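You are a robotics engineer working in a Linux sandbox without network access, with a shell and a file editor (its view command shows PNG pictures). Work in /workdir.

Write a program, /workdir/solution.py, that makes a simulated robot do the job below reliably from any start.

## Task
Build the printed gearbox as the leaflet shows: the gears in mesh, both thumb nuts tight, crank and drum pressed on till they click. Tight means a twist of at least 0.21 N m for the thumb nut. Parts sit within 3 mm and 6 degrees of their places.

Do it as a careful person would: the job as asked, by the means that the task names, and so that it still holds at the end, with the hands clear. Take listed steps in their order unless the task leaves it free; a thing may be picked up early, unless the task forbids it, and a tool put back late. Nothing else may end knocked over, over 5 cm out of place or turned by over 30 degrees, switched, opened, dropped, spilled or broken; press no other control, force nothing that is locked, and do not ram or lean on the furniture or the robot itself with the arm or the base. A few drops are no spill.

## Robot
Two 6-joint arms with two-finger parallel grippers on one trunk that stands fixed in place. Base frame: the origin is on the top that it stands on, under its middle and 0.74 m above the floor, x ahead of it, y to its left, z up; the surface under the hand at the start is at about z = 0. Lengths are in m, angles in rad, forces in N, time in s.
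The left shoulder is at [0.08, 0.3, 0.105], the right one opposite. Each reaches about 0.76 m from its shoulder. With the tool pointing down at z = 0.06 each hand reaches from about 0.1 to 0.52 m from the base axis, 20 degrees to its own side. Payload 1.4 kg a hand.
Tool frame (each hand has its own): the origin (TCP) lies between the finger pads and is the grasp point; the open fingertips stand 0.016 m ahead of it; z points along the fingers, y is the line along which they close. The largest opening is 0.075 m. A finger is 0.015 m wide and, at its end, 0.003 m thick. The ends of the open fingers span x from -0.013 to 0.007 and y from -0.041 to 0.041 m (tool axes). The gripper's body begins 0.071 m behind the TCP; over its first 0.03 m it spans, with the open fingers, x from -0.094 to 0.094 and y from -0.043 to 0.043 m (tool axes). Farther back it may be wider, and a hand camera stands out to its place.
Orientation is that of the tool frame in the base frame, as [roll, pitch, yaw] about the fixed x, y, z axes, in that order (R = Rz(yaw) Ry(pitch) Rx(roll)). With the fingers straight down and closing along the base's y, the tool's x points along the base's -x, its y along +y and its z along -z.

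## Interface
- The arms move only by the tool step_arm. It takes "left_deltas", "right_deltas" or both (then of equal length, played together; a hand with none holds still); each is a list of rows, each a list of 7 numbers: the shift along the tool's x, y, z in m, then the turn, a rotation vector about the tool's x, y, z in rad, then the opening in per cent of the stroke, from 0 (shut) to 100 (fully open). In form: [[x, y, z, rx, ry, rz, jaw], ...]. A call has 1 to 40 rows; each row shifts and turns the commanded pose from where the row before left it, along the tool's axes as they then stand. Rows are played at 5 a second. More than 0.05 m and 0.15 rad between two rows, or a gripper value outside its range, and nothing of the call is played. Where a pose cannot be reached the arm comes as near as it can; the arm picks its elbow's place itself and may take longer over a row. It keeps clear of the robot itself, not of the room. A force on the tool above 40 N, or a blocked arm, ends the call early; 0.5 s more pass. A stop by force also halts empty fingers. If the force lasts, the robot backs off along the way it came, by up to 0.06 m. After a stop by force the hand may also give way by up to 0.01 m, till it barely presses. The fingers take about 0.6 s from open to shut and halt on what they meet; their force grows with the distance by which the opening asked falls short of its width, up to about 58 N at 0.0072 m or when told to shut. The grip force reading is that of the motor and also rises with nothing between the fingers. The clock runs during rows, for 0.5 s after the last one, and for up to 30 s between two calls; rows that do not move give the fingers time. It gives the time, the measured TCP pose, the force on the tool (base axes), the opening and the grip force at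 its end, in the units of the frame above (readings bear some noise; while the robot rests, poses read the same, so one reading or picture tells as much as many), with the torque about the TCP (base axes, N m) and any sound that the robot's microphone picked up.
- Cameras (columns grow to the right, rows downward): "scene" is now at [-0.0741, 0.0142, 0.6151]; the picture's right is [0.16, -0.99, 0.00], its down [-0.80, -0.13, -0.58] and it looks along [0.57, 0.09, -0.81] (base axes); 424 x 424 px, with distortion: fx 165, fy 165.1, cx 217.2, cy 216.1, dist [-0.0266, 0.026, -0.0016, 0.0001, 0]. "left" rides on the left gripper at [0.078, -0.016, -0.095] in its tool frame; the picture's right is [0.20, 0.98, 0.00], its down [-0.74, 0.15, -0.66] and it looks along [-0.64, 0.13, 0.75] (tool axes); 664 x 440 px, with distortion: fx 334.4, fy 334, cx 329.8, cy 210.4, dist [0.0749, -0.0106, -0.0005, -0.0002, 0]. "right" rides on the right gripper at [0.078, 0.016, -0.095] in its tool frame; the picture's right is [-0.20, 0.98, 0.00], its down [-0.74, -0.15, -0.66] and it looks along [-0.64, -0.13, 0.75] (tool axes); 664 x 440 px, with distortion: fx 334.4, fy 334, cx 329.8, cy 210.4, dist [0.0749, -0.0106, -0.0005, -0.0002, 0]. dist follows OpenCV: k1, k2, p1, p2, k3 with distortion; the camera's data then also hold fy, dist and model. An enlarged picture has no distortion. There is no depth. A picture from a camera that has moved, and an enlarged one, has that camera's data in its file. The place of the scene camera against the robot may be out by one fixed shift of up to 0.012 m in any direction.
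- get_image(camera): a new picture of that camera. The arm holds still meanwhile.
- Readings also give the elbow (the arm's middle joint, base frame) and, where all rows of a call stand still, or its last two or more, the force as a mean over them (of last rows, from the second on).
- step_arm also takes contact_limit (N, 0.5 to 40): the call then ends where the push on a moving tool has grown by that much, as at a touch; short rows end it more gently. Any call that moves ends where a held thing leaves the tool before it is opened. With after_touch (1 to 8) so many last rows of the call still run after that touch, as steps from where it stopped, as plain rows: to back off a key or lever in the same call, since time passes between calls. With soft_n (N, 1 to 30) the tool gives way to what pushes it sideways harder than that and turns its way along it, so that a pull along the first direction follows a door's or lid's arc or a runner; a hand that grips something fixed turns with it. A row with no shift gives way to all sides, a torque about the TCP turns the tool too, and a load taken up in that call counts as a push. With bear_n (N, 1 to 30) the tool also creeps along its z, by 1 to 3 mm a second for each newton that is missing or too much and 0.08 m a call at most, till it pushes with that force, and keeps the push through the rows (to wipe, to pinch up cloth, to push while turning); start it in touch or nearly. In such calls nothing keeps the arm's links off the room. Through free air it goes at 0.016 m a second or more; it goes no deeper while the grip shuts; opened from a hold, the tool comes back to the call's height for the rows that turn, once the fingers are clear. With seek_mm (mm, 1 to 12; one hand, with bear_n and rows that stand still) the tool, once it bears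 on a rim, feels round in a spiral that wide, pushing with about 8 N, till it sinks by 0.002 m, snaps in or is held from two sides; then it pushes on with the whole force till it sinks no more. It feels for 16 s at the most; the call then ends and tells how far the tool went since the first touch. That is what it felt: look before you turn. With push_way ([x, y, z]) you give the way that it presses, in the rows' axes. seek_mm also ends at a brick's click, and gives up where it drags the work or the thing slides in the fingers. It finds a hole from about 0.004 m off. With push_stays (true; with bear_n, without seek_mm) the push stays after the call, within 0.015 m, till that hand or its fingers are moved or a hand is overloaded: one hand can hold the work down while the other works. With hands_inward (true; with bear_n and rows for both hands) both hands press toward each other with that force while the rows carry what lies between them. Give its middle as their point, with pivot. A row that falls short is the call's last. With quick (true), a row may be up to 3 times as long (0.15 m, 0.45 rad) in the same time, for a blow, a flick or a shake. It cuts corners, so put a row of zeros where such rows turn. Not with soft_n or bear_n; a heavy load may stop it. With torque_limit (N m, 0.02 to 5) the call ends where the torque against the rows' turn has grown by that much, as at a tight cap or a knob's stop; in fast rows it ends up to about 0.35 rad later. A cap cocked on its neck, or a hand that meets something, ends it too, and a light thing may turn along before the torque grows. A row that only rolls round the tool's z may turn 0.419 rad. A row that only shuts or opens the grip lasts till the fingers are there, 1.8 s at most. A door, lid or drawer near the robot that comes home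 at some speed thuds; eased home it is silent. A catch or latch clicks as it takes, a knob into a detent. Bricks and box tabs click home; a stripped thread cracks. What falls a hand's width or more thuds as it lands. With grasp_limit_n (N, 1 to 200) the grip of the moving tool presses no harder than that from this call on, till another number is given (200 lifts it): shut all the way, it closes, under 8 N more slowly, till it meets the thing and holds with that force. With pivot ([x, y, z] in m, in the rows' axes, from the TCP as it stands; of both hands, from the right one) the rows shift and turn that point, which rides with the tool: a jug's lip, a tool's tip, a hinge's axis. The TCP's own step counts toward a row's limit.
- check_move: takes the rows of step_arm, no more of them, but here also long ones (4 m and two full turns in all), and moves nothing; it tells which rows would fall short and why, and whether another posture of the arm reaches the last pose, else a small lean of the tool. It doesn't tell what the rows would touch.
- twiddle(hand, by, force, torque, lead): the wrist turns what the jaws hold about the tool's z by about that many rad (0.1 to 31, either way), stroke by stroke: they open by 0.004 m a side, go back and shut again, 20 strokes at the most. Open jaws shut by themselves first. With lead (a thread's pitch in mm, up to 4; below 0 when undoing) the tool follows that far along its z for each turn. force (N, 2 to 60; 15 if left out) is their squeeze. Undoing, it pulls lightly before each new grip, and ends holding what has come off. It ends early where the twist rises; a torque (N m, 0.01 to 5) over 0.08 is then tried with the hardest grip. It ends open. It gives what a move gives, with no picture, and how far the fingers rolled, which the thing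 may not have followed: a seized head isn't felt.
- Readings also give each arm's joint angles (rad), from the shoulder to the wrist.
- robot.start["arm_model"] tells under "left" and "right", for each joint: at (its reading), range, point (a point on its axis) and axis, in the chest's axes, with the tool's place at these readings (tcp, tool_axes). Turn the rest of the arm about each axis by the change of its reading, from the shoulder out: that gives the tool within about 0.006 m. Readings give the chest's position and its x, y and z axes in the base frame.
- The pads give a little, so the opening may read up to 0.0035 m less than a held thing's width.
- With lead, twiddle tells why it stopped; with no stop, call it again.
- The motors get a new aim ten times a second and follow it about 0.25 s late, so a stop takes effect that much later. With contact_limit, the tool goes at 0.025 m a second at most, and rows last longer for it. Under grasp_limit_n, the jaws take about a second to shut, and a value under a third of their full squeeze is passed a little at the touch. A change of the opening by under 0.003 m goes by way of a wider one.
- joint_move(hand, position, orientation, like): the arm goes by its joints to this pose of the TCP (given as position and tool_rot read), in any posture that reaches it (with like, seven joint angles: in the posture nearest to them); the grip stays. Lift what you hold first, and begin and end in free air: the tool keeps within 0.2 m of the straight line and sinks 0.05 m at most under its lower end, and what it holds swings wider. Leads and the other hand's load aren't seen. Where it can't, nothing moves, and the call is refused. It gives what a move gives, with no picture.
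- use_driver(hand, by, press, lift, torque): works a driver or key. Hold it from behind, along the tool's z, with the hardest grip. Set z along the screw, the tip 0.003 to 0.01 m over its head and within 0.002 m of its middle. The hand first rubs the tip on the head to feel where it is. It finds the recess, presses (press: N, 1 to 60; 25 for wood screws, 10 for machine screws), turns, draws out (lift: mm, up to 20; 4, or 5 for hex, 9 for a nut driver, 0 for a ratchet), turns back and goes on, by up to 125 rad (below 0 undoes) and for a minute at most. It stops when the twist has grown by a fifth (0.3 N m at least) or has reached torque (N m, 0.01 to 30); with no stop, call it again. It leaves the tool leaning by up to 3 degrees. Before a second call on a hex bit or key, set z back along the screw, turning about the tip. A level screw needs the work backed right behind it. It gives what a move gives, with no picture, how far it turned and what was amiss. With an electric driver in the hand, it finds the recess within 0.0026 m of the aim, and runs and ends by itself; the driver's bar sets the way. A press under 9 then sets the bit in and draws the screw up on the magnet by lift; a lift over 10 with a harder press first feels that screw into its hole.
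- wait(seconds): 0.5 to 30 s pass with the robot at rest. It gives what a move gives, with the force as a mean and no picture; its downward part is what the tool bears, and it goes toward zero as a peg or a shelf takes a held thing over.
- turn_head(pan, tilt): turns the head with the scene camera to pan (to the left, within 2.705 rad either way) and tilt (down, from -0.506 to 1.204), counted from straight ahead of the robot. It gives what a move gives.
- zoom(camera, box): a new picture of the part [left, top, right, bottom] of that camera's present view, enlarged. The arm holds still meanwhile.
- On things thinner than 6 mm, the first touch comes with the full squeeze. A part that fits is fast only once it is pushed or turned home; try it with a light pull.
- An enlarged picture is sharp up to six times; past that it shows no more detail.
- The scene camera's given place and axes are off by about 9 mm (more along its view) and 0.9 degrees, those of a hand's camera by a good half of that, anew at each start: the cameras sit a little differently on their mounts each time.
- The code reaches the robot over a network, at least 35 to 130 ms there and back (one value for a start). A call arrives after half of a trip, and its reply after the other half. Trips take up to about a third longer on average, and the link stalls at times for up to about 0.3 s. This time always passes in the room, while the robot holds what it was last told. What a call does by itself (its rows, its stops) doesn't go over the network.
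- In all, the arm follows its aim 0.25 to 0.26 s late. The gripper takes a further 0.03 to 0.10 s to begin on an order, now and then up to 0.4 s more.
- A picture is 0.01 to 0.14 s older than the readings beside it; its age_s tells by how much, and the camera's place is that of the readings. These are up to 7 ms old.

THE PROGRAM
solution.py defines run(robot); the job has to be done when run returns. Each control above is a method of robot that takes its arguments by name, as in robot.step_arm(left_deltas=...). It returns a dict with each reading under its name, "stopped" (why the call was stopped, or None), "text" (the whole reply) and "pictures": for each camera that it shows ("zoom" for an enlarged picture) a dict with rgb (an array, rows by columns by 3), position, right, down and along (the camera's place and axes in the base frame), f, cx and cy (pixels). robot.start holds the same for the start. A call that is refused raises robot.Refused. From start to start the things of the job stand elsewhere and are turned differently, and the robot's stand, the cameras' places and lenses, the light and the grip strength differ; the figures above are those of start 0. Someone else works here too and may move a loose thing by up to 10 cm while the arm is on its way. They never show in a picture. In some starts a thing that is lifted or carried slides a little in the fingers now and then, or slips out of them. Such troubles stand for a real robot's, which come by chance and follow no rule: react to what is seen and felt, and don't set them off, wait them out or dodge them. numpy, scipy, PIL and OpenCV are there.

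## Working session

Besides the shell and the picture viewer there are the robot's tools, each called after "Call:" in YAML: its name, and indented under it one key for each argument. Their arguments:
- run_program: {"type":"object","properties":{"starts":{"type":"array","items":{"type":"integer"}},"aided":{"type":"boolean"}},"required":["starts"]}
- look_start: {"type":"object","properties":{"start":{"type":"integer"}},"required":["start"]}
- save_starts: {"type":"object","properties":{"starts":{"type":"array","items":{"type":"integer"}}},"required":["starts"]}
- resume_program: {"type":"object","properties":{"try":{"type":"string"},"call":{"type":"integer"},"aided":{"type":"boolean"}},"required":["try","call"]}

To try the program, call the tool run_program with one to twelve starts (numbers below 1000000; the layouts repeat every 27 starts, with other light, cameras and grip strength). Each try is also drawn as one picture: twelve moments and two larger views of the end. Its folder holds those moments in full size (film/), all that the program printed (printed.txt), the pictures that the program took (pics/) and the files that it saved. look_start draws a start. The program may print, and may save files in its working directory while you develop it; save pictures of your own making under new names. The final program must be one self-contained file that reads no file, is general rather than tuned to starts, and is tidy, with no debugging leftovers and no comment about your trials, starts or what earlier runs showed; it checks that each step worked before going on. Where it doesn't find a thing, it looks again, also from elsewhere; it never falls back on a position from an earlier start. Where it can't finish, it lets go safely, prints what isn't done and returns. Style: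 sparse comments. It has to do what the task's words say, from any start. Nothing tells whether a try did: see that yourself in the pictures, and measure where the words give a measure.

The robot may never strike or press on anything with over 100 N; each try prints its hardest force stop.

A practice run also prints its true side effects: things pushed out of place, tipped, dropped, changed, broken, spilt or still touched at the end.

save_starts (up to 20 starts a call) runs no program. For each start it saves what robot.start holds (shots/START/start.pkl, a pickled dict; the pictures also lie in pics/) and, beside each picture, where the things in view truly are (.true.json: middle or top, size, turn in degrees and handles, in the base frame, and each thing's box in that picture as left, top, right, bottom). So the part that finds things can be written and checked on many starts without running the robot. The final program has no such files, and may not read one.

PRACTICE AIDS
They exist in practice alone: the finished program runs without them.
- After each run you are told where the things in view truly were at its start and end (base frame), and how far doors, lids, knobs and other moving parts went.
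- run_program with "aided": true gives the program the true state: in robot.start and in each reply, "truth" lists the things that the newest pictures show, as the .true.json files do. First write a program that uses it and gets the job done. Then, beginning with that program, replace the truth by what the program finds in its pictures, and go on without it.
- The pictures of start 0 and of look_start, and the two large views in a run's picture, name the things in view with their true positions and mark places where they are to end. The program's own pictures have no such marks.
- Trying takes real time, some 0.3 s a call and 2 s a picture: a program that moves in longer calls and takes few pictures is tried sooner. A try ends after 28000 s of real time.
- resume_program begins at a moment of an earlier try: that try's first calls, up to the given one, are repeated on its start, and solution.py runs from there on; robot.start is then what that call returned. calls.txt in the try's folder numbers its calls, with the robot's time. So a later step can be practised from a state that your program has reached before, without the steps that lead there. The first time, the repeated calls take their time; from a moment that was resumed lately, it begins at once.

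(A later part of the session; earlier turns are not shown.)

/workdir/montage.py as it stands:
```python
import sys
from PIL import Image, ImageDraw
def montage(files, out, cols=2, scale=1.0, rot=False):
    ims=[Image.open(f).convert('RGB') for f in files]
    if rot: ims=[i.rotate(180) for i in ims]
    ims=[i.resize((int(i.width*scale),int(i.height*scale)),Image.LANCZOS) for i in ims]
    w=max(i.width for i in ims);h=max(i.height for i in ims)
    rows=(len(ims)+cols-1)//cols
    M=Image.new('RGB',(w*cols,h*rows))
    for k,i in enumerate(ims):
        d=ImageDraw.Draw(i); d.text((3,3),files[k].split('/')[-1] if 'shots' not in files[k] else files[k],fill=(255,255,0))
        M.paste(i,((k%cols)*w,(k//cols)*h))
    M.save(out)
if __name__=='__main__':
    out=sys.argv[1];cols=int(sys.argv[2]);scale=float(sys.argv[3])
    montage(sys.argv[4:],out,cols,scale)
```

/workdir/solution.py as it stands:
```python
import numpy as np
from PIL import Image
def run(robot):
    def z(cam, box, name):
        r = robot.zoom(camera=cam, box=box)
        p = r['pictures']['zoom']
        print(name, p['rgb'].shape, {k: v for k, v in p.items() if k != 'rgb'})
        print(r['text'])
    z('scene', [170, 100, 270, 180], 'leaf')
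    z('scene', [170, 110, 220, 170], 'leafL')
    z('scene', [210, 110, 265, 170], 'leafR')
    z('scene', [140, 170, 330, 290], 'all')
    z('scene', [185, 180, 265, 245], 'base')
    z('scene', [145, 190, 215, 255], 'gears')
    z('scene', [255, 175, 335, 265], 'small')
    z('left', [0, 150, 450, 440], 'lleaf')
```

```bash
cd /workdir; python3 - <<'EOF'
import json
for s in range(17):
    T={}
    for c in ['scene','left','right']:
        for t in json.load(open(f'shots/{s}/pics/000_{c}.true.json'))['things']:
            T[(t['name'],tuple(t['centre']))]=t
    print('---',s,len(T))
    for k,t in sorted(T.items()):
        print('  ',t['name'],t['centre'],t['size'],t['yaw'],t['tilt'], {a:b for a,b in t.items() if a not in ('name','centre','size','yaw','tilt','foot_top_z','box')} or '')
EOF
python3 montage.py pics/a.png 4 1.1 shots/{1,2,3,4,5,6,7,8,9,10,11,12}/pics/000_scene.png
```

```text
--- 0 16
   burnt hot end [0.435, -0.365, 0.007] [0.03, 0.079, 0.014] -90.0 0 
   crank [0.281, 0.263, 0.015] [0.046, 0.022, 0.03] 4.0 0 
   double gear [0.098, 0.067, 0.011] [0.054, 0.054, 0.022] 64.0 0 
   double gear [0.205, 0.237, 0.011] [0.054, 0.054, 0.022] -8.0 0 
   gearbox base [0.308, 0.067, 0.033] [0.25, 0.09, 0.066] -85.0 0 
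   gearbox cover [0.43, 0.08, 0.004] [0.236, 0.056, 0.008] 81.0 0 
   long spacer [0.387, -0.148, 0.011] [0.016, 0.016, 0.022] 50.0 0 
   output gear [0.227, 0.329, 0.017] [0.054, 0.054, 0.034] -158.0 0 
   pillar [0.174, -0.022, 0.017] [0.016, 0.016, 0.034] 95.0 0 
   pillar [0.276, -0.111, 0.017] [0.016, 0.016, 0.034] -2.0 0 
   pillar [0.343, -0.207, 0.017] [0.016, 0.016, 0.034] 146.0 0 
   pillar [0.492, -0.255, 0.017] [0.016, 0.016, 0.034] 125.0 0 
   short spacer [0.208, -0.254, 0.006] [0.016, 0.016, 0.011] 43.0 0 
   thumb nut [0.523, -0.107, 0.007] [0.028, 0.028, 0.014] -130.0 0 
   thumb nut [0.568, -0.228, 0.007] [0.028, 0.028, 0.014] 61.0 0 
   winding drum [0.414, 0.249, 0.009] [0.04, 0.04, 0.018] 68.0 0 
--- 1 16
   crank [0.288, 0.205, 0.015] [0.046, 0.022, 0.03] 140.0 0 
   double gear [0.32, 0.286, 0.011] [0.054, 0.054, 0.022] 116.0 0 
   double gear [0.444, 0.29, 0.011] [0.054, 0.054, 0.022] -171.0 0 
   gearbox base [0.332, 0.017, 0.033] [0.25, 0.09, 0.066] -90.0 0 
   gearbox cover [0.422, 0.062, 0.004] [0.236, 0.056, 0.008] -90.0 0 
   input pinion [0.338, 0.36, 0.028] [0.03, 0.028, 0.056] 152.0 0 
   long spacer [0.257, -0.203, 0.011] [0.016, 0.016, 0.022] 49.0 0 
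   output gear [0.183, 0.315, 0.017] [0.054, 0.054, 0.034] 73.0 0 
   pillar [0.218, 0.081, 0.017] [0.016, 0.016, 0.034] -164.0 0 
   pillar [0.242, -0.146, 0.017] [0.016, 0.016, 0.034] -123.0 0 
   pillar [0.415, -0.246, 0.017] [0.016, 0.016, 0.034] -179.0 0 
   pillar [0.616, -0.148, 0.017] [0.016, 0.016, 0.034] -19.0 0 
   short spacer [0.197, 0.02, 0.006] [0.016, 0.016, 0.011] -163.0 0 
   short spacer [0.199, -0.052, 0.006] [0.016, 0.016, 0.011] -26.0 0 
   thumb nut [0.089, -0.14, 0.007] [0.028, 0.028, 0.014] 108.0 0 
   thumb nut [0.535, -0.141, 0.007] [0.028, 0.028, 0.014] -10.0 0 
--- 2 16
   crank [0.384, 0.257, 0.015] [0.046, 0.022, 0.03] 121.0 0 
   double gear [0.225, 0.373, 0.011] [0.054, 0.054, 0.022] -79.0 0 
   double gear [0.443, 0.387, 0.011] [0.054, 0.054, 0.022] 58.0 0 
   gearbox base [0.333, 0.077, 0.033] [0.25, 0.09, 0.066] -84.0 0 
   gearbox cover [0.469, 0.0, 0.004] [0.236, 0.056, 0.008] -87.0 0 
   input pinion [0.492, 0.199, 0.028] [0.03, 0.028, 0.056] -80.0 0 
   long spacer [0.34, -0.253, 0.011] [0.016, 0.016, 0.022] -157.0 0 
   output gear [0.194, 0.102, 0.017] [0.054, 0.054, 0.034] 0.0 0 
   pillar [0.275, -0.078, 0.017] [0.016, 0.016, 0.034] -20.0 0 
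   pillar [0.397, -0.182, 0.017] [0.016, 0.016, 0.034] 123.0 0 
   pillar [0.399, -0.097, 0.017] [0.016, 0.016, 0.034] -90.0 0 
   pillar [0.467, -0.264, 0.017] [0.016, 0.016, 0.034] -180.0 0 
   short spacer [0.079, -0.067, 0.006] [0.016, 0.016, 0.011] -113.0 0 
   short spacer [0.202, -0.248, 0.006] [0.016, 0.016, 0.011] 162.0 0 
   thumb nut [0.237, -0.159, 0.007] [0.028, 0.028, 0.014] 132.0 0 
   thumb nut [0.328, -0.151, 0.007] [0.028, 0.028, 0.014] -124.0 0 
--- 3 16
   burnt hot end [0.435, -0.265, 0.007] [0.03, 0.079, 0.014] -90.0 0 
   crank [0.495, 0.307, 0.015] [0.046, 0.022, 0.03] 109.0 0 
   double gear [0.244, 0.359, 0.011] [0.054, 0.054, 0.022] 67.0 0 
   gearbox base [0.308, 0.159, 0.033] [0.25, 0.09, 0.066] -98.0 0 
   gearbox cover [0.43, 0.135, 0.004] [0.236, 0.056, 0.008] -90.0 0 
   input pinion [0.319, 0.376, 0.028] [0.03, 0.028, 0.056] 147.0 0 
   long spacer [0.497, 0.219, 0.011] [0.016, 0.016, 0.022] -109.0 0 
   output gear [0.396, 0.449, 0.017] [0.054, 0.054, 0.034] -91.0 0 
   pillar [0.149, 0.27, 0.017] [0.016, 0.016, 0.034] 113.0 0 
   pillar [0.244, -0.015, 0.017] [0.016, 0.016, 0.034] 67.0 0 
   pillar [0.32, -0.175, 0.017] [0.016, 0.016, 0.034] -85.0 0 
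   pillar [0.504, 0.141, 0.017] [0.016, 0.016, 0.034] -30.0 0 
   short spacer [0.517, -0.156, 0.006] [0.016, 0.016, 0.011] 152.0 0 
   thumb nut [0.184, 0.051, 0.007] [0.028, 0.028, 0.014] 39.0 0 
   thumb nut [0.289, -0.019, 0.007] [0.028, 0.028, 0.014] 41.0 0 
   winding drum [0.433, 0.375, 0.009] [0.04, 0.04, 0.018] 92.0 0 
--- 4 16
   burnt hot end [0.435, -0.365, 0.007] [0.03, 0.079, 0.014] -90.0 0 
   crank [0.193, 0.075, 0.015] [0.046, 0.022, 0.03] -104.0 0 
   double gear [0.211, -0.013, 0.011] [0.054, 0.054, 0.022] -94.0 0 
   double gear [0.271, 0.346, 0.011] [0.054, 0.054, 0.022] -170.0 0 
   gearbox base [0.328, 0.04, 0.033] [0.25, 0.09, 0.066] -84.0 0 
   gearbox cover [0.459, 0.09, 0.004] [0.236, 0.056, 0.008] -87.0 0 
   input pinion [0.224, 0.162, 0.028] [0.03, 0.028, 0.056] -36.0 0 
   long spacer [0.304, -0.125, 0.011] [0.016, 0.016, 0.022] 65.0 0 
   output gear [0.324, 0.261, 0.017] [0.054, 0.054, 0.034] -92.0 0 
   pillar [0.067, -0.083, 0.017] [0.016, 0.016, 0.034] 66.0 0 
   pillar [0.124, -0.196, 0.017] [0.016, 0.016, 0.034] 93.0 0 
   pillar [0.154, -0.032, 0.017] [0.016, 0.016, 0.034] -119.0 0 
   pillar [0.478, -0.211, 0.017] [0.016, 0.016, 0.034] 126.0 0 
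   thumb nut [0.149, 0.012, 0.007] [0.028, 0.028, 0.014] -96.0 0 
   thumb nut [0.365, -0.174, 0.007] [0.028, 0.028, 0.014] -129.0 0 
   winding drum [0.436, 0.263, 0.009] [0.04, 0.04, 0.018] 24.0 0 
--- 5 16
   burnt hot end [0.385, -0.315, 0.007] [0.03, 0.079, 0.014] -90.0 0 
   cooling fan [0.395, -0.4, 0.005] [0.04, 0.04, 0.01] -90.0 0 
   double gear [0.122, 0.081, 0.011] [0.054, 0.054, 0.022] 145.0 0 
   double gear [0.382, 0.448, 0.011] [0.054, 0.054, 0.022] -175.0 0 
   gearbox base [0.286, 0.081, 0.033] [0.25, 0.09, 0.066] -88.0 0 
   gearbox cover [0.409, 0.12, 0.004] [0.236, 0.056, 0.008] -77.0 0 
   new hot end [0.255, -0.28, 0.007] [0.03, 0.079, 0.014] -90.0 0 
   output gear [0.366, 0.346, 0.017] [0.054, 0.054, 0.034] 25.0 0 
   pillar [0.12, -0.046, 0.017] [0.016, 0.016, 0.034] 57.0 0 
   pillar [0.251, -0.148, 0.017] [0.016, 0.016, 0.034] 178.0 0 
   pillar [0.434, -0.12, 0.017] [0.016, 0.016, 0.034] 170.0 0 
   pillar [0.479, -0.109, 0.017] [0.016, 0.016, 0.034] -140.0 0 
   short spacer [0.399, -0.204, 0.006] [0.016, 0.016, 0.011] -74.0 0 
   thumb nut [0.082, -0.113, 0.007] [0.028, 0.028, 0.014] 166.0 0 
   thumb nut [0.502, -0.067, 0.007] [0.028, 0.028, 0.014] 86.0 0 
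   winding drum [0.445, 0.327, 0.009] [0.04, 0.04, 0.018] 35.0 0 
--- 6 16
   crank [0.282, -0.131, 0.015] [0.046, 0.022, 0.03] 173.0 0 
   double gear [0.226, 0.25, 0.011] [0.054, 0.054, 0.022] 110.0 0 
   double gear [0.456, 0.233, 0.011] [0.054, 0.054, 0.022] -35.0 0 
   gearbox base [0.399, 0.055, 0.033] [0.25, 0.09, 0.066] 44.0 0 
   gearbox cover [0.168, 0.05, 0.004] [0.236, 0.056, 0.008] 123.0 0 
   input pinion [0.376, 0.29, 0.028] [0.03, 0.028, 0.056] 136.0 0 
   long spacer [0.164, -0.188, 0.011] [0.016, 0.016, 0.022] 0.0 0 
   output gear [0.253, 0.373, 0.017] [0.054, 0.054, 0.034] 123.0 0 
   pillar [0.22, -0.177, 0.017] [0.016, 0.016, 0.034] -157.0 0 
   pillar [0.303, -0.273, 0.017] [0.016, 0.016, 0.034] 115.0 0 
   pillar [0.487, -0.149, 0.017] [0.016, 0.016, 0.034] 120.0 0 
   pillar [0.553, -0.111, 0.017] [0.016, 0.016, 0.034] 116.0 0 
   short spacer [0.434, -0.144, 0.006] [0.016, 0.016, 0.011] -159.0 0 
   thumb nut [0.293, -0.21, 0.007] [0.028, 0.028, 0.014] -3.0 0 
   thumb nut [0.382, -0.179, 0.007] [0.028, 0.028, 0.014] -33.0 0 
   winding drum [0.423, 0.374, 0.009] [0.04, 0.04, 0.018] 161.0 0 
--- 7 16
   crank [0.357, 0.249, 0.015] [0.046, 0.022, 0.03] -119.0 0 
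   double gear [0.215, 0.123, 0.011] [0.054, 0.054, 0.022] -81.0 0 
   double gear [0.281, 0.256, 0.011] [0.054, 0.054, 0.022] 166.0 0 
   gearbox base [0.334, 0.058, 0.033] [0.25, 0.09, 0.066] -88.0 0 
   gearbox cover [0.456, 0.061, 0.004] [0.236, 0.056, 0.008] -94.0 0 
   input pinion [0.201, 0.048, 0.028] [0.03, 0.028, 0.056] 120.0 0 
   long spacer [0.443, -0.104, 0.011] [0.016, 0.016, 0.022] -162.0 0 
   output gear [0.427, 0.251, 0.017] [0.054, 0.054, 0.034] -172.0 0 
   pillar [0.164, -0.028, 0.017] [0.016, 0.016, 0.034] 106.0 0 
   pillar [0.191, -0.132, 0.017] [0.016, 0.016, 0.034] 108.0 0 
   pillar [0.387, -0.307, 0.017] [0.016, 0.016, 0.034] -79.0 0 
   pillar [0.422, -0.288, 0.017] [0.016, 0.016, 0.034] 174.0 0 
   short spacer [0.446, -0.241, 0.006] [0.016, 0.016, 0.011] 68.0 0 
   short spacer [0.505, -0.15, 0.006] [0.016, 0.016, 0.011] -2.0 0 
   thumb nut [0.234, -0.161, 0.007] [0.028, 0.028, 0.014] 0.0 0 
   thumb nut [0.376, -0.135, 0.007] [0.028, 0.028, 0.014] -57.0 0 
--- 8 16
   burnt hot end [0.435, -0.265, 0.007] [0.03, 0.079, 0.014] -90.0 0 
   cooling fan [0.445, -0.35, 0.005] [0.04, 0.04, 0.01] -90.0 0 
   crank [0.384, 0.408, 0.015] [0.046, 0.022, 0.03] 28.0 0 
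   double gear [0.183, 0.301, 0.011] [0.054, 0.054, 0.022] -61.0 0 
   gearbox base [0.321, 0.183, 0.033] [0.25, 0.09, 0.066] -87.0 0 
   gearbox cover [0.453, 0.162, 0.004] [0.236, 0.056, 0.008] -81.0 0 
   input pinion [0.429, 0.489, 0.028] [0.03, 0.028, 0.056] -95.0 0 
   long spacer [0.188, -0.106, 0.011] [0.016, 0.016, 0.022] 152.0 0 
   output gear [0.203, 0.118, 0.017] [0.054, 0.054, 0.034] -55.0 0 
   pillar [0.173, -0.024, 0.017] [0.016, 0.016, 0.034] -162.0 0 
   pillar [0.344, 0.015, 0.017] [0.016, 0.016, 0.034] -152.0 0 
   pillar [0.415, -0.073, 0.017] [0.016, 0.016, 0.034] -178.0 0 
   pillar [0.426, -0.193, 0.017] [0.016, 0.016, 0.034] -158.0 0 
   short spacer [0.32, -0.117, 0.006] [0.016, 0.016, 0.011] 117.0 0 
   thumb nut [0.356, -0.042, 0.007] [0.028, 0.028, 0.014] 1.0 0 
   thumb nut [0.383, -0.119, 0.007] [0.028, 0.028, 0.014] 54.0 0 
--- 9 16
   crank [0.25, 0.327, 0.015] [0.046, 0.022, 0.03] -28.0 0 
   double gear [0.158, 0.314, 0.011] [0.054, 0.054, 0.022] -28.0 0 
   double gear [0.173, 0.175, 0.011] [0.054, 0.054, 0.022] 55.0 0 
   gearbox base [0.289, 0.114, 0.033] [0.25, 0.09, 0.066] -97.0 0 
   gearbox cover [0.401, -0.067, 0.004] [0.236, 0.056, 0.008] -91.0 0 
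   input pinion [0.153, 0.085, 0.028] [0.03, 0.028, 0.056] -49.0 0 
   long spacer [0.098, 0.024, 0.011] [0.016, 0.016, 0.022] 55.0 0 
   output gear [0.275, 0.402, 0.017] [0.054, 0.054, 0.034] 53.0 0 
   pillar [0.095, 0.075, 0.017] [0.016, 0.016, 0.034] -168.0 0 
   pillar [0.243, -0.097, 0.017] [0.016, 0.016, 0.034] 173.0 0 
   pillar [0.391, 0.209, 0.017] [0.016, 0.016, 0.034] -166.0 0 
   pillar [0.528, -0.03, 0.017] [0.016, 0.016, 0.034] -163.0 0 
   short spacer [0.076, -0.169, 0.006] [0.016, 0.016, 0.011] 42.0 0 
   thumb nut [0.149, -0.101, 0.007] [0.028, 0.028, 0.014] -17.0 0 
   thumb nut [0.353, -0.266, 0.007] [0.028, 0.028, 0.014] 169.0 0 
   winding drum [0.387, 0.341, 0.009] [0.04, 0.04, 0.018] 127.0 0 
--- 10 16
   crank [0.155, 0.195, 0.015] [0.046, 0.022, 0.03] -174.0 0 
   double gear [0.147, -0.029, 0.011] [0.054, 0.054, 0.022] 0.0 0 
   double gear [0.468, 0.39, 0.011] [0.054, 0.054, 0.022] 68.0 0 
   gearbox base [0.304, 0.027, 0.033] [0.25, 0.09, 0.066] -89.0 0 
   gearbox cover [0.472, 0.028, 0.004] [0.236, 0.056, 0.008] -87.0 0 
   input pinion [0.362, 0.368, 0.028] [0.03, 0.028, 0.056] 157.0 0 
   long spacer [0.165, -0.115, 0.011] [0.016, 0.016, 0.022] 108.0 0 
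   output gear [0.428, 0.275, 0.017] [0.054, 0.054, 0.034] -36.0 0 
   pillar [0.197, 0.086, 0.017] [0.016, 0.016, 0.034] -160.0 0 
   pillar [0.215, 0.017, 0.017] [0.016, 0.016, 0.034] 71.0 0 
   pillar [0.448, -0.142, 0.017] [0.016, 0.016, 0.034] -74.0 0 
   pillar [0.599, -0.155, 0.017] [0.016, 0.016, 0.034] -103.0 0 
   short spacer [0.427, -0.186, 0.006] [0.016, 0.016, 0.011] 106.0 0 
   thumb nut [0.182, -0.192, 0.007] [0.028, 0.028, 0.014] 77.0 0 
   thumb nut [0.397, -0.245, 0.007] [0.028, 0.028, 0.014] 72.0 0 
   winding drum [0.293, 0.357, 0.009] [0.04, 0.04, 0.018] 20.0 0 
--- 11 16
   crank [0.475, 0.266, 0.015] [0.046, 0.022, 0.03] -35.0 0 
   double gear [0.111, -0.027, 0.011] [0.054, 0.054, 0.022] 115.0 0 
   double gear [0.254, 0.23, 0.011] [0.054, 0.054, 0.022] -1.0 0 
   gearbox base [0.321, 0.039, 0.033] [0.25, 0.09, 0.066] -86.0 0 
   gearbox cover [0.421, 0.059, 0.004] [0.236, 0.056, 0.008] -89.0 0 
   input pinion [0.204, 0.158, 0.028] [0.03, 0.028, 0.056] 72.0 0 
   long spacer [0.29, -0.208, 0.011] [0.016, 0.016, 0.022] 23.0 0 
   output gear [0.259, 0.389, 0.017] [0.054, 0.054, 0.034] 125.0 0 
   pillar [0.094, 0.182, 0.017] [0.016, 0.016, 0.034] 35.0 0 
   pillar [0.236, -0.138, 0.017] [0.016, 0.016, 0.034] 116.0 0 
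   pillar [0.375, -0.193, 0.017] [0.016, 0.016, 0.034] -147.0 0 
   pillar [0.497, 0.123, 0.017] [0.016, 0.016, 0.034] -59.0 0 
   short spacer [0.52, -0.231, 0.006] [0.016, 0.016, 0.011] 56.0 0 
   thumb nut [0.368, -0.147, 0.007] [0.028, 0.028, 0.014] -98.0 0 
   thumb nut [0.477, -0.223, 0.007] [0.028, 0.028, 0.014] 80.0 0 
   winding drum [0.4, 0.283, 0.009] [0.04, 0.04, 0.018] -102.0 0 
--- 12 16
   crank [0.168, 0.217, 0.015] [0.046, 0.022, 0.03] 127.0 0 
   double gear [0.307, 0.223, 0.011] [0.054, 0.054, 0.022] -75.0 0 
   double gear [0.383, 0.335, 0.011] [0.054, 0.054, 0.022] -89.0 0 
   gearbox base [0.227, 0.069, 0.033] [0.25, 0.09, 0.066] 166.0 0 
   gearbox cover [0.42, 0.027, 0.004] [0.236, 0.056, 0.008] -85.0 0 
   input pinion [0.26, 0.385, 0.028] [0.03, 0.028, 0.056] -89.0 0 
   long spacer [0.179, -0.115, 0.011] [0.016, 0.016, 0.022] 155.0 0 
   output gear [0.392, 0.214, 0.017] [0.054, 0.054, 0.034] 106.0 0 
   pillar [0.189, -0.186, 0.017] [0.016, 0.016, 0.034] 172.0 0 
   pillar [0.227, -0.204, 0.017] [0.016, 0.016, 0.034] -35.0 0 
   pillar [0.261, -0.079, 0.017] [0.016, 0.016, 0.034] -87.0 0 
   pillar [0.387, -0.217, 0.017] [0.016, 0.016, 0.034] 0.0 0 
   short spacer [0.491, 0.084, 0.006] [0.016, 0.016, 0.011] 179.0 0 
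   thumb nut [0.289, -0.154, 0.007] [0.028, 0.028, 0.014] 150.0 0 
   thumb nut [0.307, -0.055, 0.007] [0.028, 0.028, 0.014] 140.0 0 
   winding drum [0.486, 0.272, 0.009] [0.04, 0.04, 0.018] -25.0 0 
--- 13 16
   crank [0.385, 0.434, 0.015] [0.046, 0.022, 0.03] 82.0 0 
   gearbox base [0.201, 0.166, 0.033] [0.25, 0.09, 0.066] -90.0 0 
   gearbox cover [0.309, 0.187, 0.004] [0.236, 0.056, 0.008] -94.0 0 
   gearbox leaflet [0.529, 0.288, 0.133] [0.42, 0.193, 0.265] -91.0 0 
   input pinion [-0.021, 0.303, 0.028] [0.03, 0.028, 0.056] 4.0 0 
   long spacer [0.397, 0.088, 0.011] [0.016, 0.016, 0.022] -67.0 0 
   output gear [0.001, 0.16, 0.017] [0.054, 0.054, 0.034] -135.0 0 
   pillar [0.108, 0.111, 0.017] [0.016, 0.016, 0.034] 6.0 0 
   pillar [0.281, -0.039, 0.017] [0.016, 0.016, 0.034] -115.0 0 
   pillar [0.343, 0.033, 0.017] [0.016, 0.016, 0.034] -118.0 0 
   pillar [0.37, 0.125, 0.017] [0.016, 0.016, 0.034] -7.0 0 
   short spacer [0.092, -0.024, 0.006] [0.016, 0.016, 0.011] -173.0 0 
   short spacer [0.185, -0.071, 0.006] [0.016, 0.016, 0.011] 167.0 0 
   thumb nut [0.315, -0.092, 0.007] [0.028, 0.028, 0.014] 57.0 0 
   thumb nut [0.455, 0.008, 0.007] [0.028, 0.028, 0.014] -10.0 0 
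   winding drum [0.343, 0.366, 0.009] [0.04, 0.04, 0.018] 24.0 0 
--- 14 16
   burnt hot end [0.435, -0.365, 0.007] [0.03, 0.079, 0.014] -90.0 0 
   crank [0.354, 0.347, 0.015] [0.046, 0.022, 0.03] -36.0 0 
   double gear [0.132, -0.129, 0.011] [0.054, 0.054, 0.022] 161.0 0 
   double gear [0.428, 0.377, 0.011] [0.054, 0.054, 0.022] -105.0 0 
   gearbox base [0.312, -0.032, 0.033] [0.25, 0.09, 0.066] 82.0 0 
   gearbox cover [0.441, 0.078, 0.004] [0.236, 0.056, 0.008] -90.0 0 
   long spacer [0.219, 0.082, 0.011] [0.016, 0.016, 0.022] -172.0 0 
   output gear [0.36, 0.174, 0.017] [0.054, 0.054, 0.034] 102.0 0 
   pillar [0.23, -0.247, 0.017] [0.016, 0.016, 0.034] -95.0 0 
   pillar [0.375, -0.286, 0.017] [0.016, 0.016, 0.034] -163.0 0 
   pillar [0.48, -0.239, 0.017] [0.016, 0.016, 0.034] -13.0 0 
   pillar [0.509, 0.034, 0.017] [0.016, 0.016, 0.034] -132.0 0 
   short spacer [0.506, -0.082, 0.006] [0.016, 0.016, 0.011] 155.0 0 
   thumb nut [0.209, -0.146, 0.007] [0.028, 0.028, 0.014] -85.0 0 
   thumb nut [0.354, -0.222, 0.007] [0.028, 0.028, 0.014] 17.0 0 
   winding drum [0.186, 0.141, 0.009] [0.04, 0.04, 0.018] -171.0 0 
--- 15 16
   crank [0.275, 0.321, 0.015] [0.046, 0.022, 0.03] -23.0 0 
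   double gear [0.24, 0.253, 0.011] [0.054, 0.054, 0.022] -78.0 0 
   double gear [0.392, 0.293, 0.011] [0.054, 0.054, 0.022] -118.0 0 
   gearbox base [0.208, 0.066, 0.033] [0.25, 0.09, 0.066] 176.0 0 
   gearbox cover [0.473, 0.061, 0.004] [0.236, 0.056, 0.008] -87.0 0 
   input pinion [0.319, 0.197, 0.028] [0.03, 0.028, 0.056] -65.0 0 
   long spacer [0.386, 0.13, 0.011] [0.016, 0.016, 0.022] -122.0 0 
   output gear [0.487, 0.263, 0.017] [0.054, 0.054, 0.034] 55.0 0 
   pillar [0.239, -0.137, 0.017] [0.016, 0.016, 0.034] -58.0 0 
   pillar [0.304, -0.107, 0.017] [0.016, 0.016, 0.034] 127.0 0 
   pillar [0.38, 0.042, 0.017] [0.016, 0.016, 0.034] 33.0 0 
   pillar [0.397, -0.029, 0.017] [0.016, 0.016, 0.034] 53.0 0 
   short spacer [0.391, -0.225, 0.006] [0.016, 0.016, 0.011] 50.0 0 
   thumb nut [0.216, -0.048, 0.007] [0.028, 0.028, 0.014] -94.0 0 
   thumb nut [0.541, -0.133, 0.007] [0.028, 0.028, 0.014] 89.0 0 
   winding drum [0.39, 0.213, 0.009] [0.04, 0.04, 0.018] -21.0 0 
--- 16 16
   crank [0.153, 0.594, 0.015] [0.046, 0.022, 0.03] -58.0 0 
   double gear [0.394, 0.542, 0.011] [0.054, 0.054, 0.022] -35.0 0 
   gearbox base [0.338, 0.229, 0.033] [0.25, 0.09, 0.066] -91.0 0 
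   gearbox cover [0.43, 0.235, 0.004] [0.236, 0.056, 0.008] -90.0 0 
   input pinion [0.496, 0.208, 0.028] [0.03, 0.028, 0.056] 111.0 0 
   long spacer [0.178, 0.243, 0.011] [0.016, 0.016, 0.022] -27.0 0 
   output gear [0.332, 0.419, 0.017] [0.054, 0.054, 0.034] -12.0 0 
   pillar [0.19, 0.199, 0.017] [0.016, 0.016, 0.034] -113.0 0 
   pillar [0.258, 0.109, 0.017] [0.016, 0.016, 0.034] 92.0 0 
   pillar [0.302, 0.061, 0.017] [0.016, 0.016, 0.034] -129.0 0 
   pillar [0.43, 0.016, 0.017] [0.016, 0.016, 0.034] -116.0 0 
   short spacer [0.072, 0.034, 0.006] [0.016, 0.016, 0.011] -128.0 0 
   short spacer [0.351, 0.057, 0.006] [0.016, 0.016, 0.011] -107.0 0 
   thumb nut [0.344, -0.01, 0.007] [0.028, 0.028, 0.014] -24.0 0 
   thumb nut [0.496, 0.113, 0.007] [0.028, 0.028, 0.014] 51.0 0 
   winding drum [0.483, 0.466, 0.009] [0.04, 0.04, 0.018] -176.0 0 
```

View /workdir/pics/a.png

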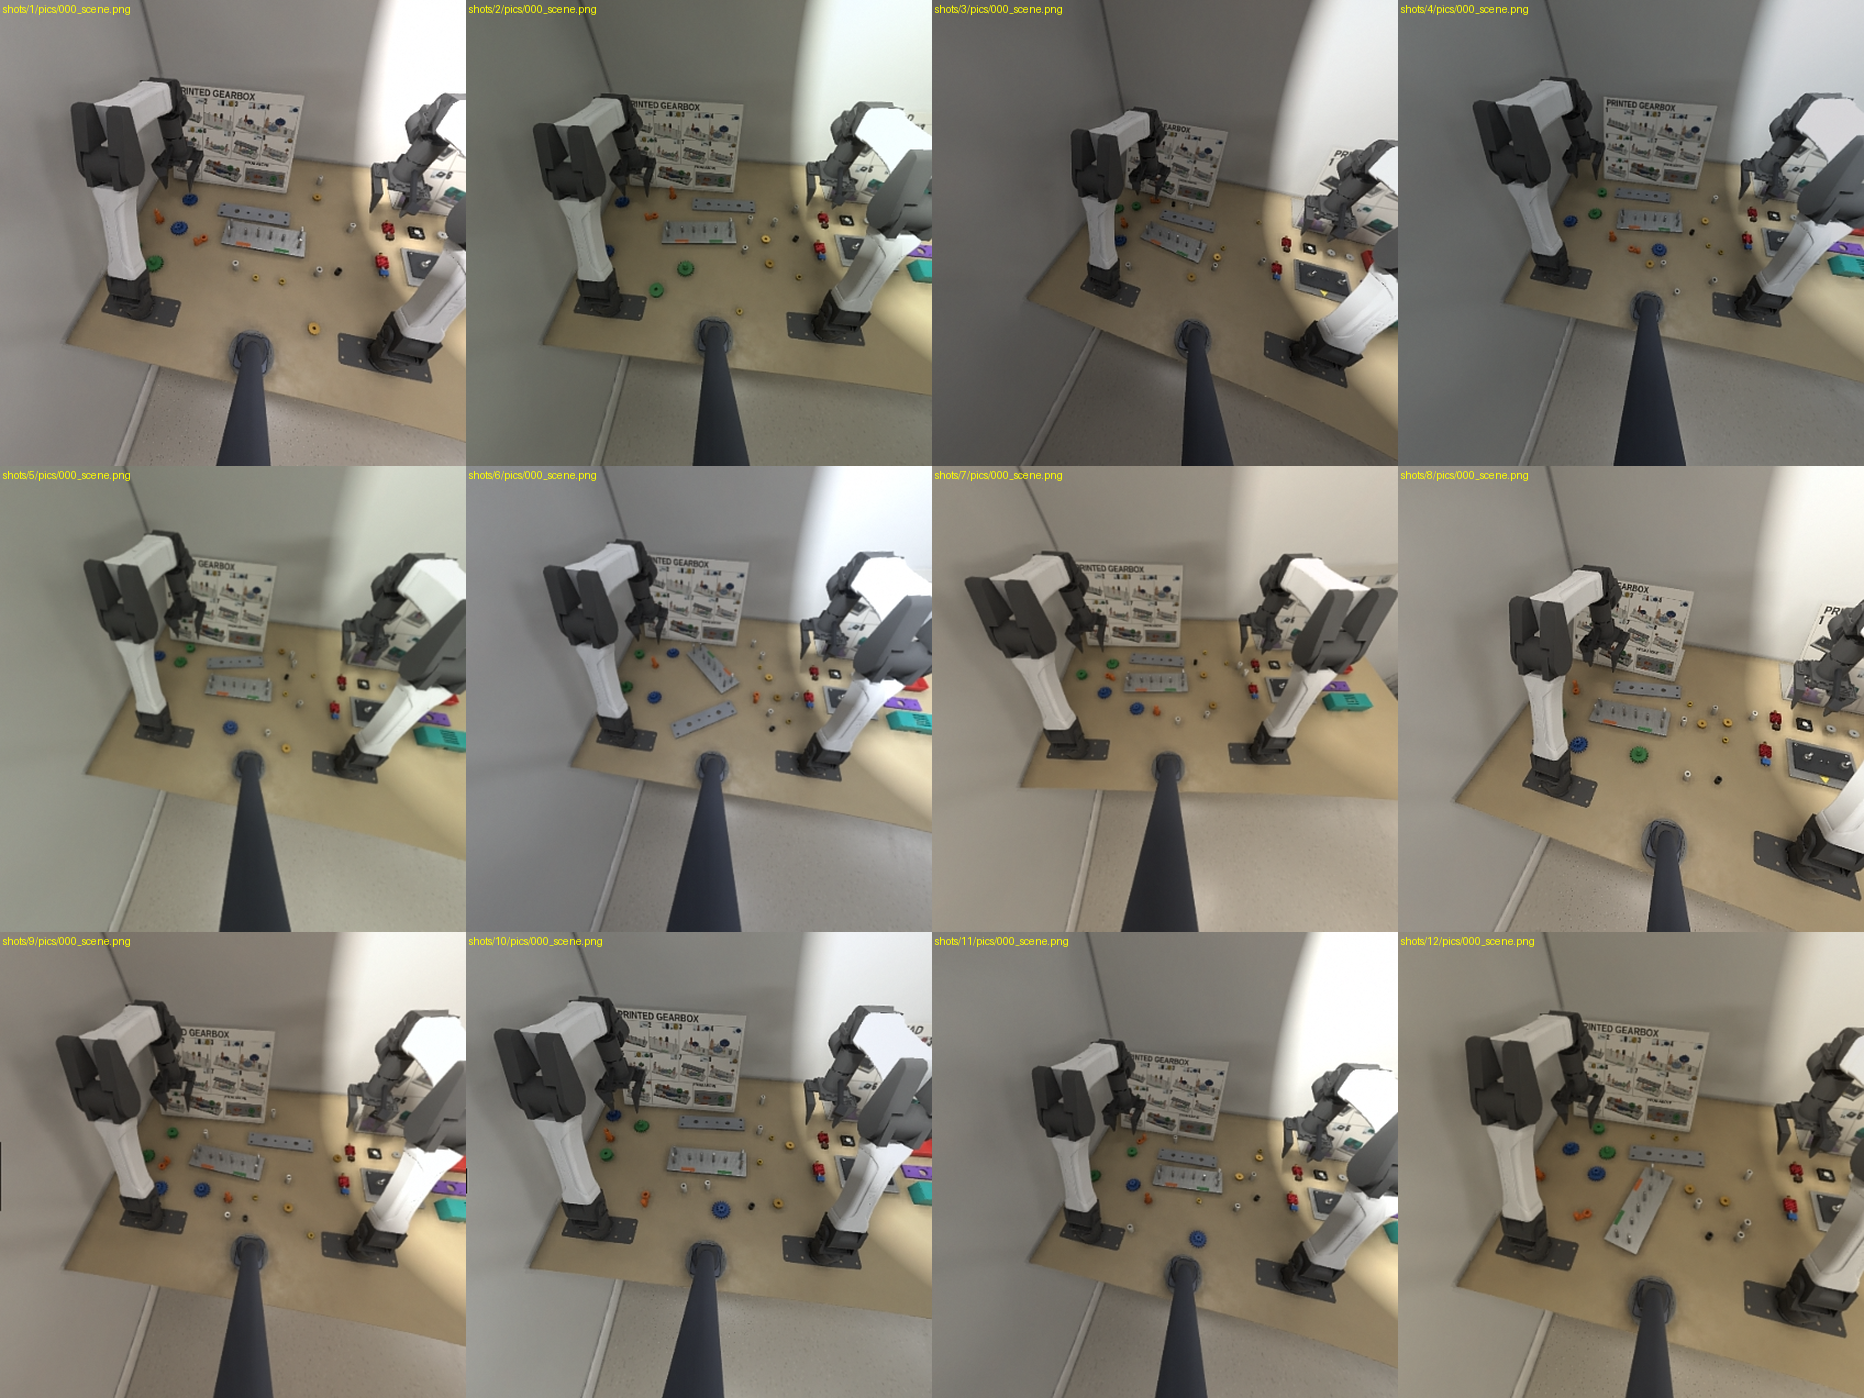

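View /workdir/runs/003_start0/film.png

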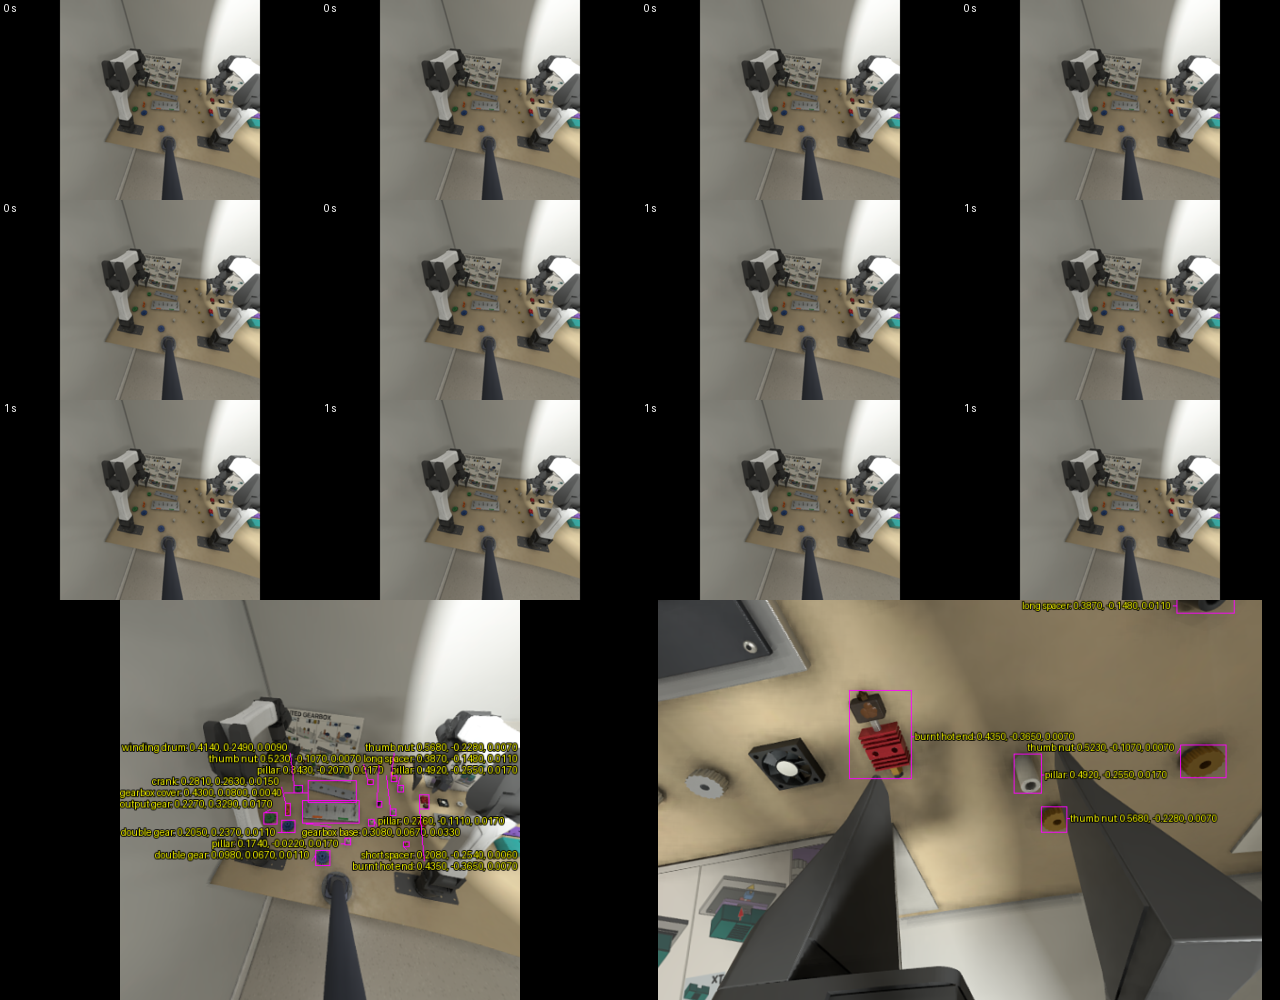

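```bash
cd /workdir; mkdir -p dev
cat > dev/x1.py <<'EOF'
import numpy as np, time, pickle, os, sys
from scipy.spatial.transform import Rotation as Ro
def Rdown(yaw):
    return Ro.from_euler('z', yaw).as_matrix() @ np.diag([-1., 1, -1])
class Arm:
    def __init__(s, robot, hand):
        s.robot, s.hand = robot, hand
        s.read(robot.start); s.cp, s.cR, s.jaw = s.p.copy(), s.R.copy(), 100
    def read(s, r):
        s.p = np.array(r[s.hand + '_position']); s.R = Ro.from_euler('xyz', r[s.hand + '_tool_rot']).as_matrix(); s.r = r
    def go(s, p=None, R=None, jaw=None, step=0.03, hold=0, **kw):
        p = s.cp if p is None else np.array(p, float); R = s.cR if R is None else R
        if jaw is not None: s.jaw = jaw
        w = Ro.from_matrix(s.cR.T @ R).as_rotvec()
        n = max(1, int(np.ceil(np.linalg.norm(p - s.cp) / step)), int(np.ceil(np.linalg.norm(w) / 0.14)))
        rows = []; Rk = s.cR
        for k in range(n):
            rows.append([*map(float, Rk.T @ (p - s.cp) / n), *map(float, w / n), s.jaw]); Rk = Rk @ Ro.from_rotvec(w / n).as_matrix()
        rows += [[0, 0, 0, 0, 0, 0, s.jaw]] * hold
        t = time.time()
        r = s.robot.step_arm(**{s.hand + '_deltas': rows}, **kw)
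        s.cp, s.cR = p, R; s.read(r)
        print(s.hand, 't %.1f' % r['t'], 'cmd', np.round(p * 1e3, 1), 'err', np.round((s.p - p) * 1e3, 1), 'rot', np.round(np.degrees(Ro.from_matrix(s.R @ R.T).as_rotvec()), 2), 'F', r[s.hand + '_wrist_force'], r['stopped'], list(r.get('pictures', {})), '%.1fs' % (time.time() - t))
        return r
def run(robot):
    print(os.getcwd(), os.listdir('.'), os.cpu_count(), sys.version)
    L = Arm(robot, 'left')
    r = L.go([0.25, 0.36, 0.15], Rdown(0))
    print(r['text'])
    for b in ([172, 112, 232, 172], [205, 115, 265, 175], [172, 140, 232, 200], [205, 140, 265, 200], [140, 170, 210, 250]):
        robot.zoom(camera='scene', box=b)
    L.go([0.30, 0.067, 0.13], Rdown(0))
    robot.get_image(camera='left')
    for k in range(3): L.go()
    for ax in range(3):
        for sg in (1, -1):
            for k in range(6):
                d = np.zeros(3); d[ax] = sg * 0.001
                L.go(L.cp + d)
    robot.get_image(camera='left')
EOF
cp dev/x1.py solution.py
```

```text
(no output)
```

Call:
run_program:
  starts: [0]

```text
start 0: the program ran to its end; ended at 39 s after 48 calls; force stops 0; side effects: none; picture: runs/005_start0/film.png
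truly, at the start (base frame, m): gearbox base middle [0.308, 0.067, 0.033], turned -85.0 degrees; pillar middle [0.174, -0.022, 0.017], turned 95.0 degrees; pillar middle [0.492, -0.255, 0.017], turned 125.0 degrees; pillar middle [0.276, -0.111, 0.017], turned -2.0 degrees; pillar middle [0.343, -0.207, 0.017], turned 146.0 degrees; short spacer middle [0.208, -0.254, 0.006], turned 43.0 degrees; long spacer middle [0.387, -0.148, 0.011], turned 50.0 degrees; double gear middle [0.205, 0.237, 0.011], turned -8.0 degrees; double gear middle [0.098, 0.067, 0.011], turned 64.0 degrees; output gear middle [0.227, 0.329, 0.017], turned -158.0 degrees; gearbox cover middle [0.43, 0.08, 0.004], turned 81.0 degrees; thumb nut middle [0.568, -0.228, 0.007], turned 61.0 degrees; thumb nut middle [0.523, -0.107, 0.007], turned -130.0 degrees; crank middle [0.281, 0.263, 0.015], turned 4.0 degrees; winding drum middle [0.414, 0.249, 0.009], turned 68.0 degrees; burnt hot end middle [0.435, -0.365, 0.007], turned -90.0 degrees
truly, at the end (base frame, m): gearbox base middle [0.308, 0.067, 0.033], turned -85.0 degrees; pillar middle [0.174, -0.022, 0.017], turned 95.0 degrees; pillar middle [0.492, -0.255, 0.017], turned 125.0 degrees; pillar middle [0.276, -0.111, 0.017], turned -2.0 degrees; pillar middle [0.343, -0.207, 0.017], turned 146.0 degrees; short spacer middle [0.208, -0.254, 0.006], turned 43.0 degrees; long spacer middle [0.387, -0.148, 0.011], turned 50.0 degrees; double gear middle [0.205, 0.237, 0.011], turned -8.0 degrees; double gear middle [0.098, 0.067, 0.011], turned 64.0 degrees; input pinion middle [0.148, 0.334, 0.028], turned 12.0 degrees; output gear middle [0.227, 0.329, 0.017], turned -158.0 degrees; gearbox cover middle [0.43, 0.08, 0.004], turned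 81.0 degrees; thumb nut middle [0.568, -0.228, 0.007], turned 61.0 degrees; thumb nut middle [0.523, -0.107, 0.007], turned -130.0 degrees; crank middle [0.281, 0.263, 0.015], turned 4.0 degrees; winding drum middle [0.414, 0.249, 0.009], turned 68.0 degrees
30.] err [ 0.2 -0.8 -0.6] rot [-0.09  0.52 -0.03] F [2.7, -2.6, 1.0] None [] 0.6s
left t 20.6 cmd [300.  70. 130.] err [-0.6 -0.4 -0.4] rot [-0.03  0.52  0.09] F [3.3, -2.4, 1.4] None [] 0.6s
left t 21.5 cmd [300.  71. 130.] err [-0.6 -1.3 -0.5] rot [-0.03  0.52  0.09] F [3.0, -2.8, 0.7] None [] 0.4s
left t 22.3 cmd [300.  72. 130.] err [-0.6 -0.9 -0.3] rot [0.03 0.52 0.26] F [1.7, -1.7, 0.1] None [] 0.6s
left t 23.2 cmd [300.  73. 130.] err [-1.3 -1.  -1.1] rot [0.09 0.69 0.32] F [2.9, -3.4, 1.0] None [] 0.5s
left t 24.0 cmd [300.  72. 130.] err [-1.1 -0.1 -1.1] rot [0.09 0.57 0.32] F [1.3, -1.5, -0.8] None [] 0.6s
left t 24.9 cmd [300.  71. 130.] err [-1.1  0.3 -0.5] rot [0.03 0.52 0.21] F [-1.3, 0.4, -0.3] None [] 0.6s
left t 25.7 cmd [300.  70. 130.] err [-1.1  0.2 -0.2] rot [-0.09  0.4   0.09] F [-1.4, 1.5, -1.3] None [] 0.6s
left t 26.6 cmd [300.  69. 130.] err [-0.7  0.6  0.2] rot [-0.21  0.29  0.03] F [-2.2, 1.9, -0.8] None [] 0.6s
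left t 27.4 cmd [300.  68. 130.] err [-0.7  0.3  1.2] rot [-0.32  0.11 -0.09] F [-2.9, 1.8, -1.3] None [] 0.6s
left t 28.3 cmd [300.  67. 130.] err [-0.3  0.3  0.8] rot [-0.32  0.12 -0.21] F [-1.8, 2.0, -2.1] None [] 0.8s
left t 29.1 cmd [300.  67. 131.] err [ 0.2 -0.1  0.3] rot [-0.38 -0.06 -0.21] F [-2.7, 2.0, -1.9] None [] 0.6s
left t 30.0 cmd [300.  67. 132.] err [ 1.5 -1.3  0.6] rot [-0.49 -0.11 -0.21] F [-3.4, 2.0, -1.3] None [] 0.6s
left t 30.8 cmd [300.  67. 133.] err [ 1.2 -1.3  1.1] rot [-0.49 -0.11 -0.21] F [-3.0, 2.5, -1.4] None [] 0.7s
left t 31.6 cmd [300.  67. 134.] err [ 1.  -1.2  0.4] rot [-0.49 -0.11 -0.21] F [-4.0, 3.1, -0.5] None [] 0.7s
left t 32.5 cmd [300.  67. 135.] err [ 0.2 -1.2  0.2] rot [-0.38 -0.06 -0.26] F [-2.2, 2.1, -1.6] None [] 0.7s
left t 33.4 cmd [300.  67. 136.] err [ 0.1 -1.  -0.2] rot [-0.38 -0.06 -0.26] F [-2.6, 1.6, -1.7] None [] 0.7s
left t 34.2 cmd [300.  67. 135.] err [ 0.4 -0.8  0.6] rot [-0.38 -0.06 -0.21] F [0.2, 1.8, 0.5] None [] 0.5s
left t 35.0 cmd [300.  67. 134.] err [ 0.  -0.3  0.7] rot [-0.32  0.17 -0.21] F [-0.3, 0.5, 1.5] None [] 0.6s
left t 35.9 cmd [300.  67. 133.] err [-0.4 -0.2  1.2] rot [-0.21  0.17 -0.21] F [0.4, -0.8, 1.5] None [] 0.6s
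left t 36.8 cmd [300.  67. 132.] err [-1.2  0.2  1.3] rot [-0.09  0.4  -0.21] F [1.0, 0.4, 1.4] None [] 0.6s
left t 37.6 cmd [300.  67. 131.] err [-1.5 -0.1  1.3] rot [-0.09  0.4  -0.26] F [0.3, -0.9, 1.7] None [] 0.6s
left t 38.4 cmd [300.  67. 130.] err [-1.9  0.5  0.3] rot [ 0.04  0.52 -0.26] F [2.3, -1.7, 0.3] None [] 0.5s
```

```bash
cd /workdir; head -32 runs/005_start0/printed.txt | cut -c1-200; ls runs/005_start0/pics | grep png | tr '\n' ' '; python3 montage.py pics/a.png 2 1.7 runs/005_start0/pics/00[1-4]*.png;python3 montage.py pics/b.png 2 1.2 runs/005_start0/pics/00[5-6]*.png
```

```text
/workdir/runs/005_start0 ['.link', 'solution.py', 'printed.txt', 'pics'] 2 3.13.15 (main, Aug  5 2026, 12:25:43) [GCC 15.3.0]
left t 1.8 cmd [250. 360. 150.] err [ 0.2 -2.1 -1.9] rot [-0.09 -0.52  1.06] F [1.5, -0.2, 1.7] None [] 1.6s
t: 1.8
left_position: [0.2502, 0.3579, 0.1481]
left_tool_rot: [-3.14, 0.009, -3.123]
left_wrist_force: [1.5, -0.2, 1.7]
left_torque: [0.02, -0.09, 0.0]
left_finger_gap: 0.0749
left_gripper_force: 0.1
left_joint angles: [-0.248, -0.12, 0.0, 1.845, 1.41, 1.567, -0.229]
left_elbow: [0.0499, 0.297, 0.3653]
right_position: [0.3994, -0.297, 0.1307]
right_tool_rot: [3.134, 0.007, 3.133]
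right_wrist_force: [0.2, -0.5, 1.3]
right_torque: [-0.02, -0.01, 0.0]
right_finger_gap: 0.075
right_gripper_force: 0.0
right_joint angles: [0.003, 0.435, 0.0, 1.271, 1.429, 1.564, 0.012]
right_elbow: [0.1886, -0.2989, 0.3445]
left joints allow a turn about the tool's z of: [1.92, -2.443]
chest position: [-0.0001, -0.0, 0.1049]
chest axes: [[1.0, 0.0, 0.0], [0.0, 1.0, 0.0], [0.0, 0.0, 1.0]]
head pan, tilt: [0.164, 0.951]
left t 5.2 cmd [300.  67. 130.] err [ 1.5 -1.8 -1.1] rot [-0.78 -0.39 -0.9 ] F [-2.6, 0.3, -1.8] None [] 1.8s
left t 6.3 cmd [300.  67. 130.] err [ 0.  -1.5 -0.7] rot [-0.49  0.   -0.38] F [-3.1, 2.6, -1.1] None [] 0.6s
left t 7.1 cmd [300.  67. 130.] err [ 0.  -1.6 -0.7] rot [-0.49  0.   -0.38] F [-2.7, 2.5, -2.7] None [] 0.6s
left t 8.0 cmd [300.  67. 130.] err [ 0.1 -1.6 -0.7] rot [-0.49 -0.11 -0.38] F [-3.7, 1.9, -0.2] None [] 0.8s
left t 8.8 cmd [301.  67. 130.] err [ 0.6 -2.   0. ] rot [-0.49 -0.11 -0.21] F [-2.4, 2.8, -1.3] None [] 0.6s
left t 9.7 cmd [302.  67. 130.] err [ 0.5 -1.8 -0.5] rot [-0.49  0.   -0.21] F [-2.9, 1.3, -1.0] None [] 0.6s
left t 10.5 cmd [303.  67. 130.] err [ 0.2 -2.1  0.1] rot [-0.49 -0.11 -0.09] F [-3.7, 2.4, -1.2] None [] 0.6s
left t 11.3 cmd [304.  67. 130.] err [ 0.6 -2.3  0.6] rot [-0.61 -0.11 -0.03] F [-3.1, 2.1, -1.4] None [] 0.9s
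left t 12.2 cmd [305.  67. 130.] err [ 0.2 -1.7  0.3] rot [-0.49 -0.11  0.09] F [-2.4, 1.0, -1.1] None [] 0.7s
000_left.png 000_right.png 000_scene.png 002_zoom.png 003_zoom.png 004_zoom.png 005_zoom.png 006_zoom.png 009_left.png 055_left.png 
```

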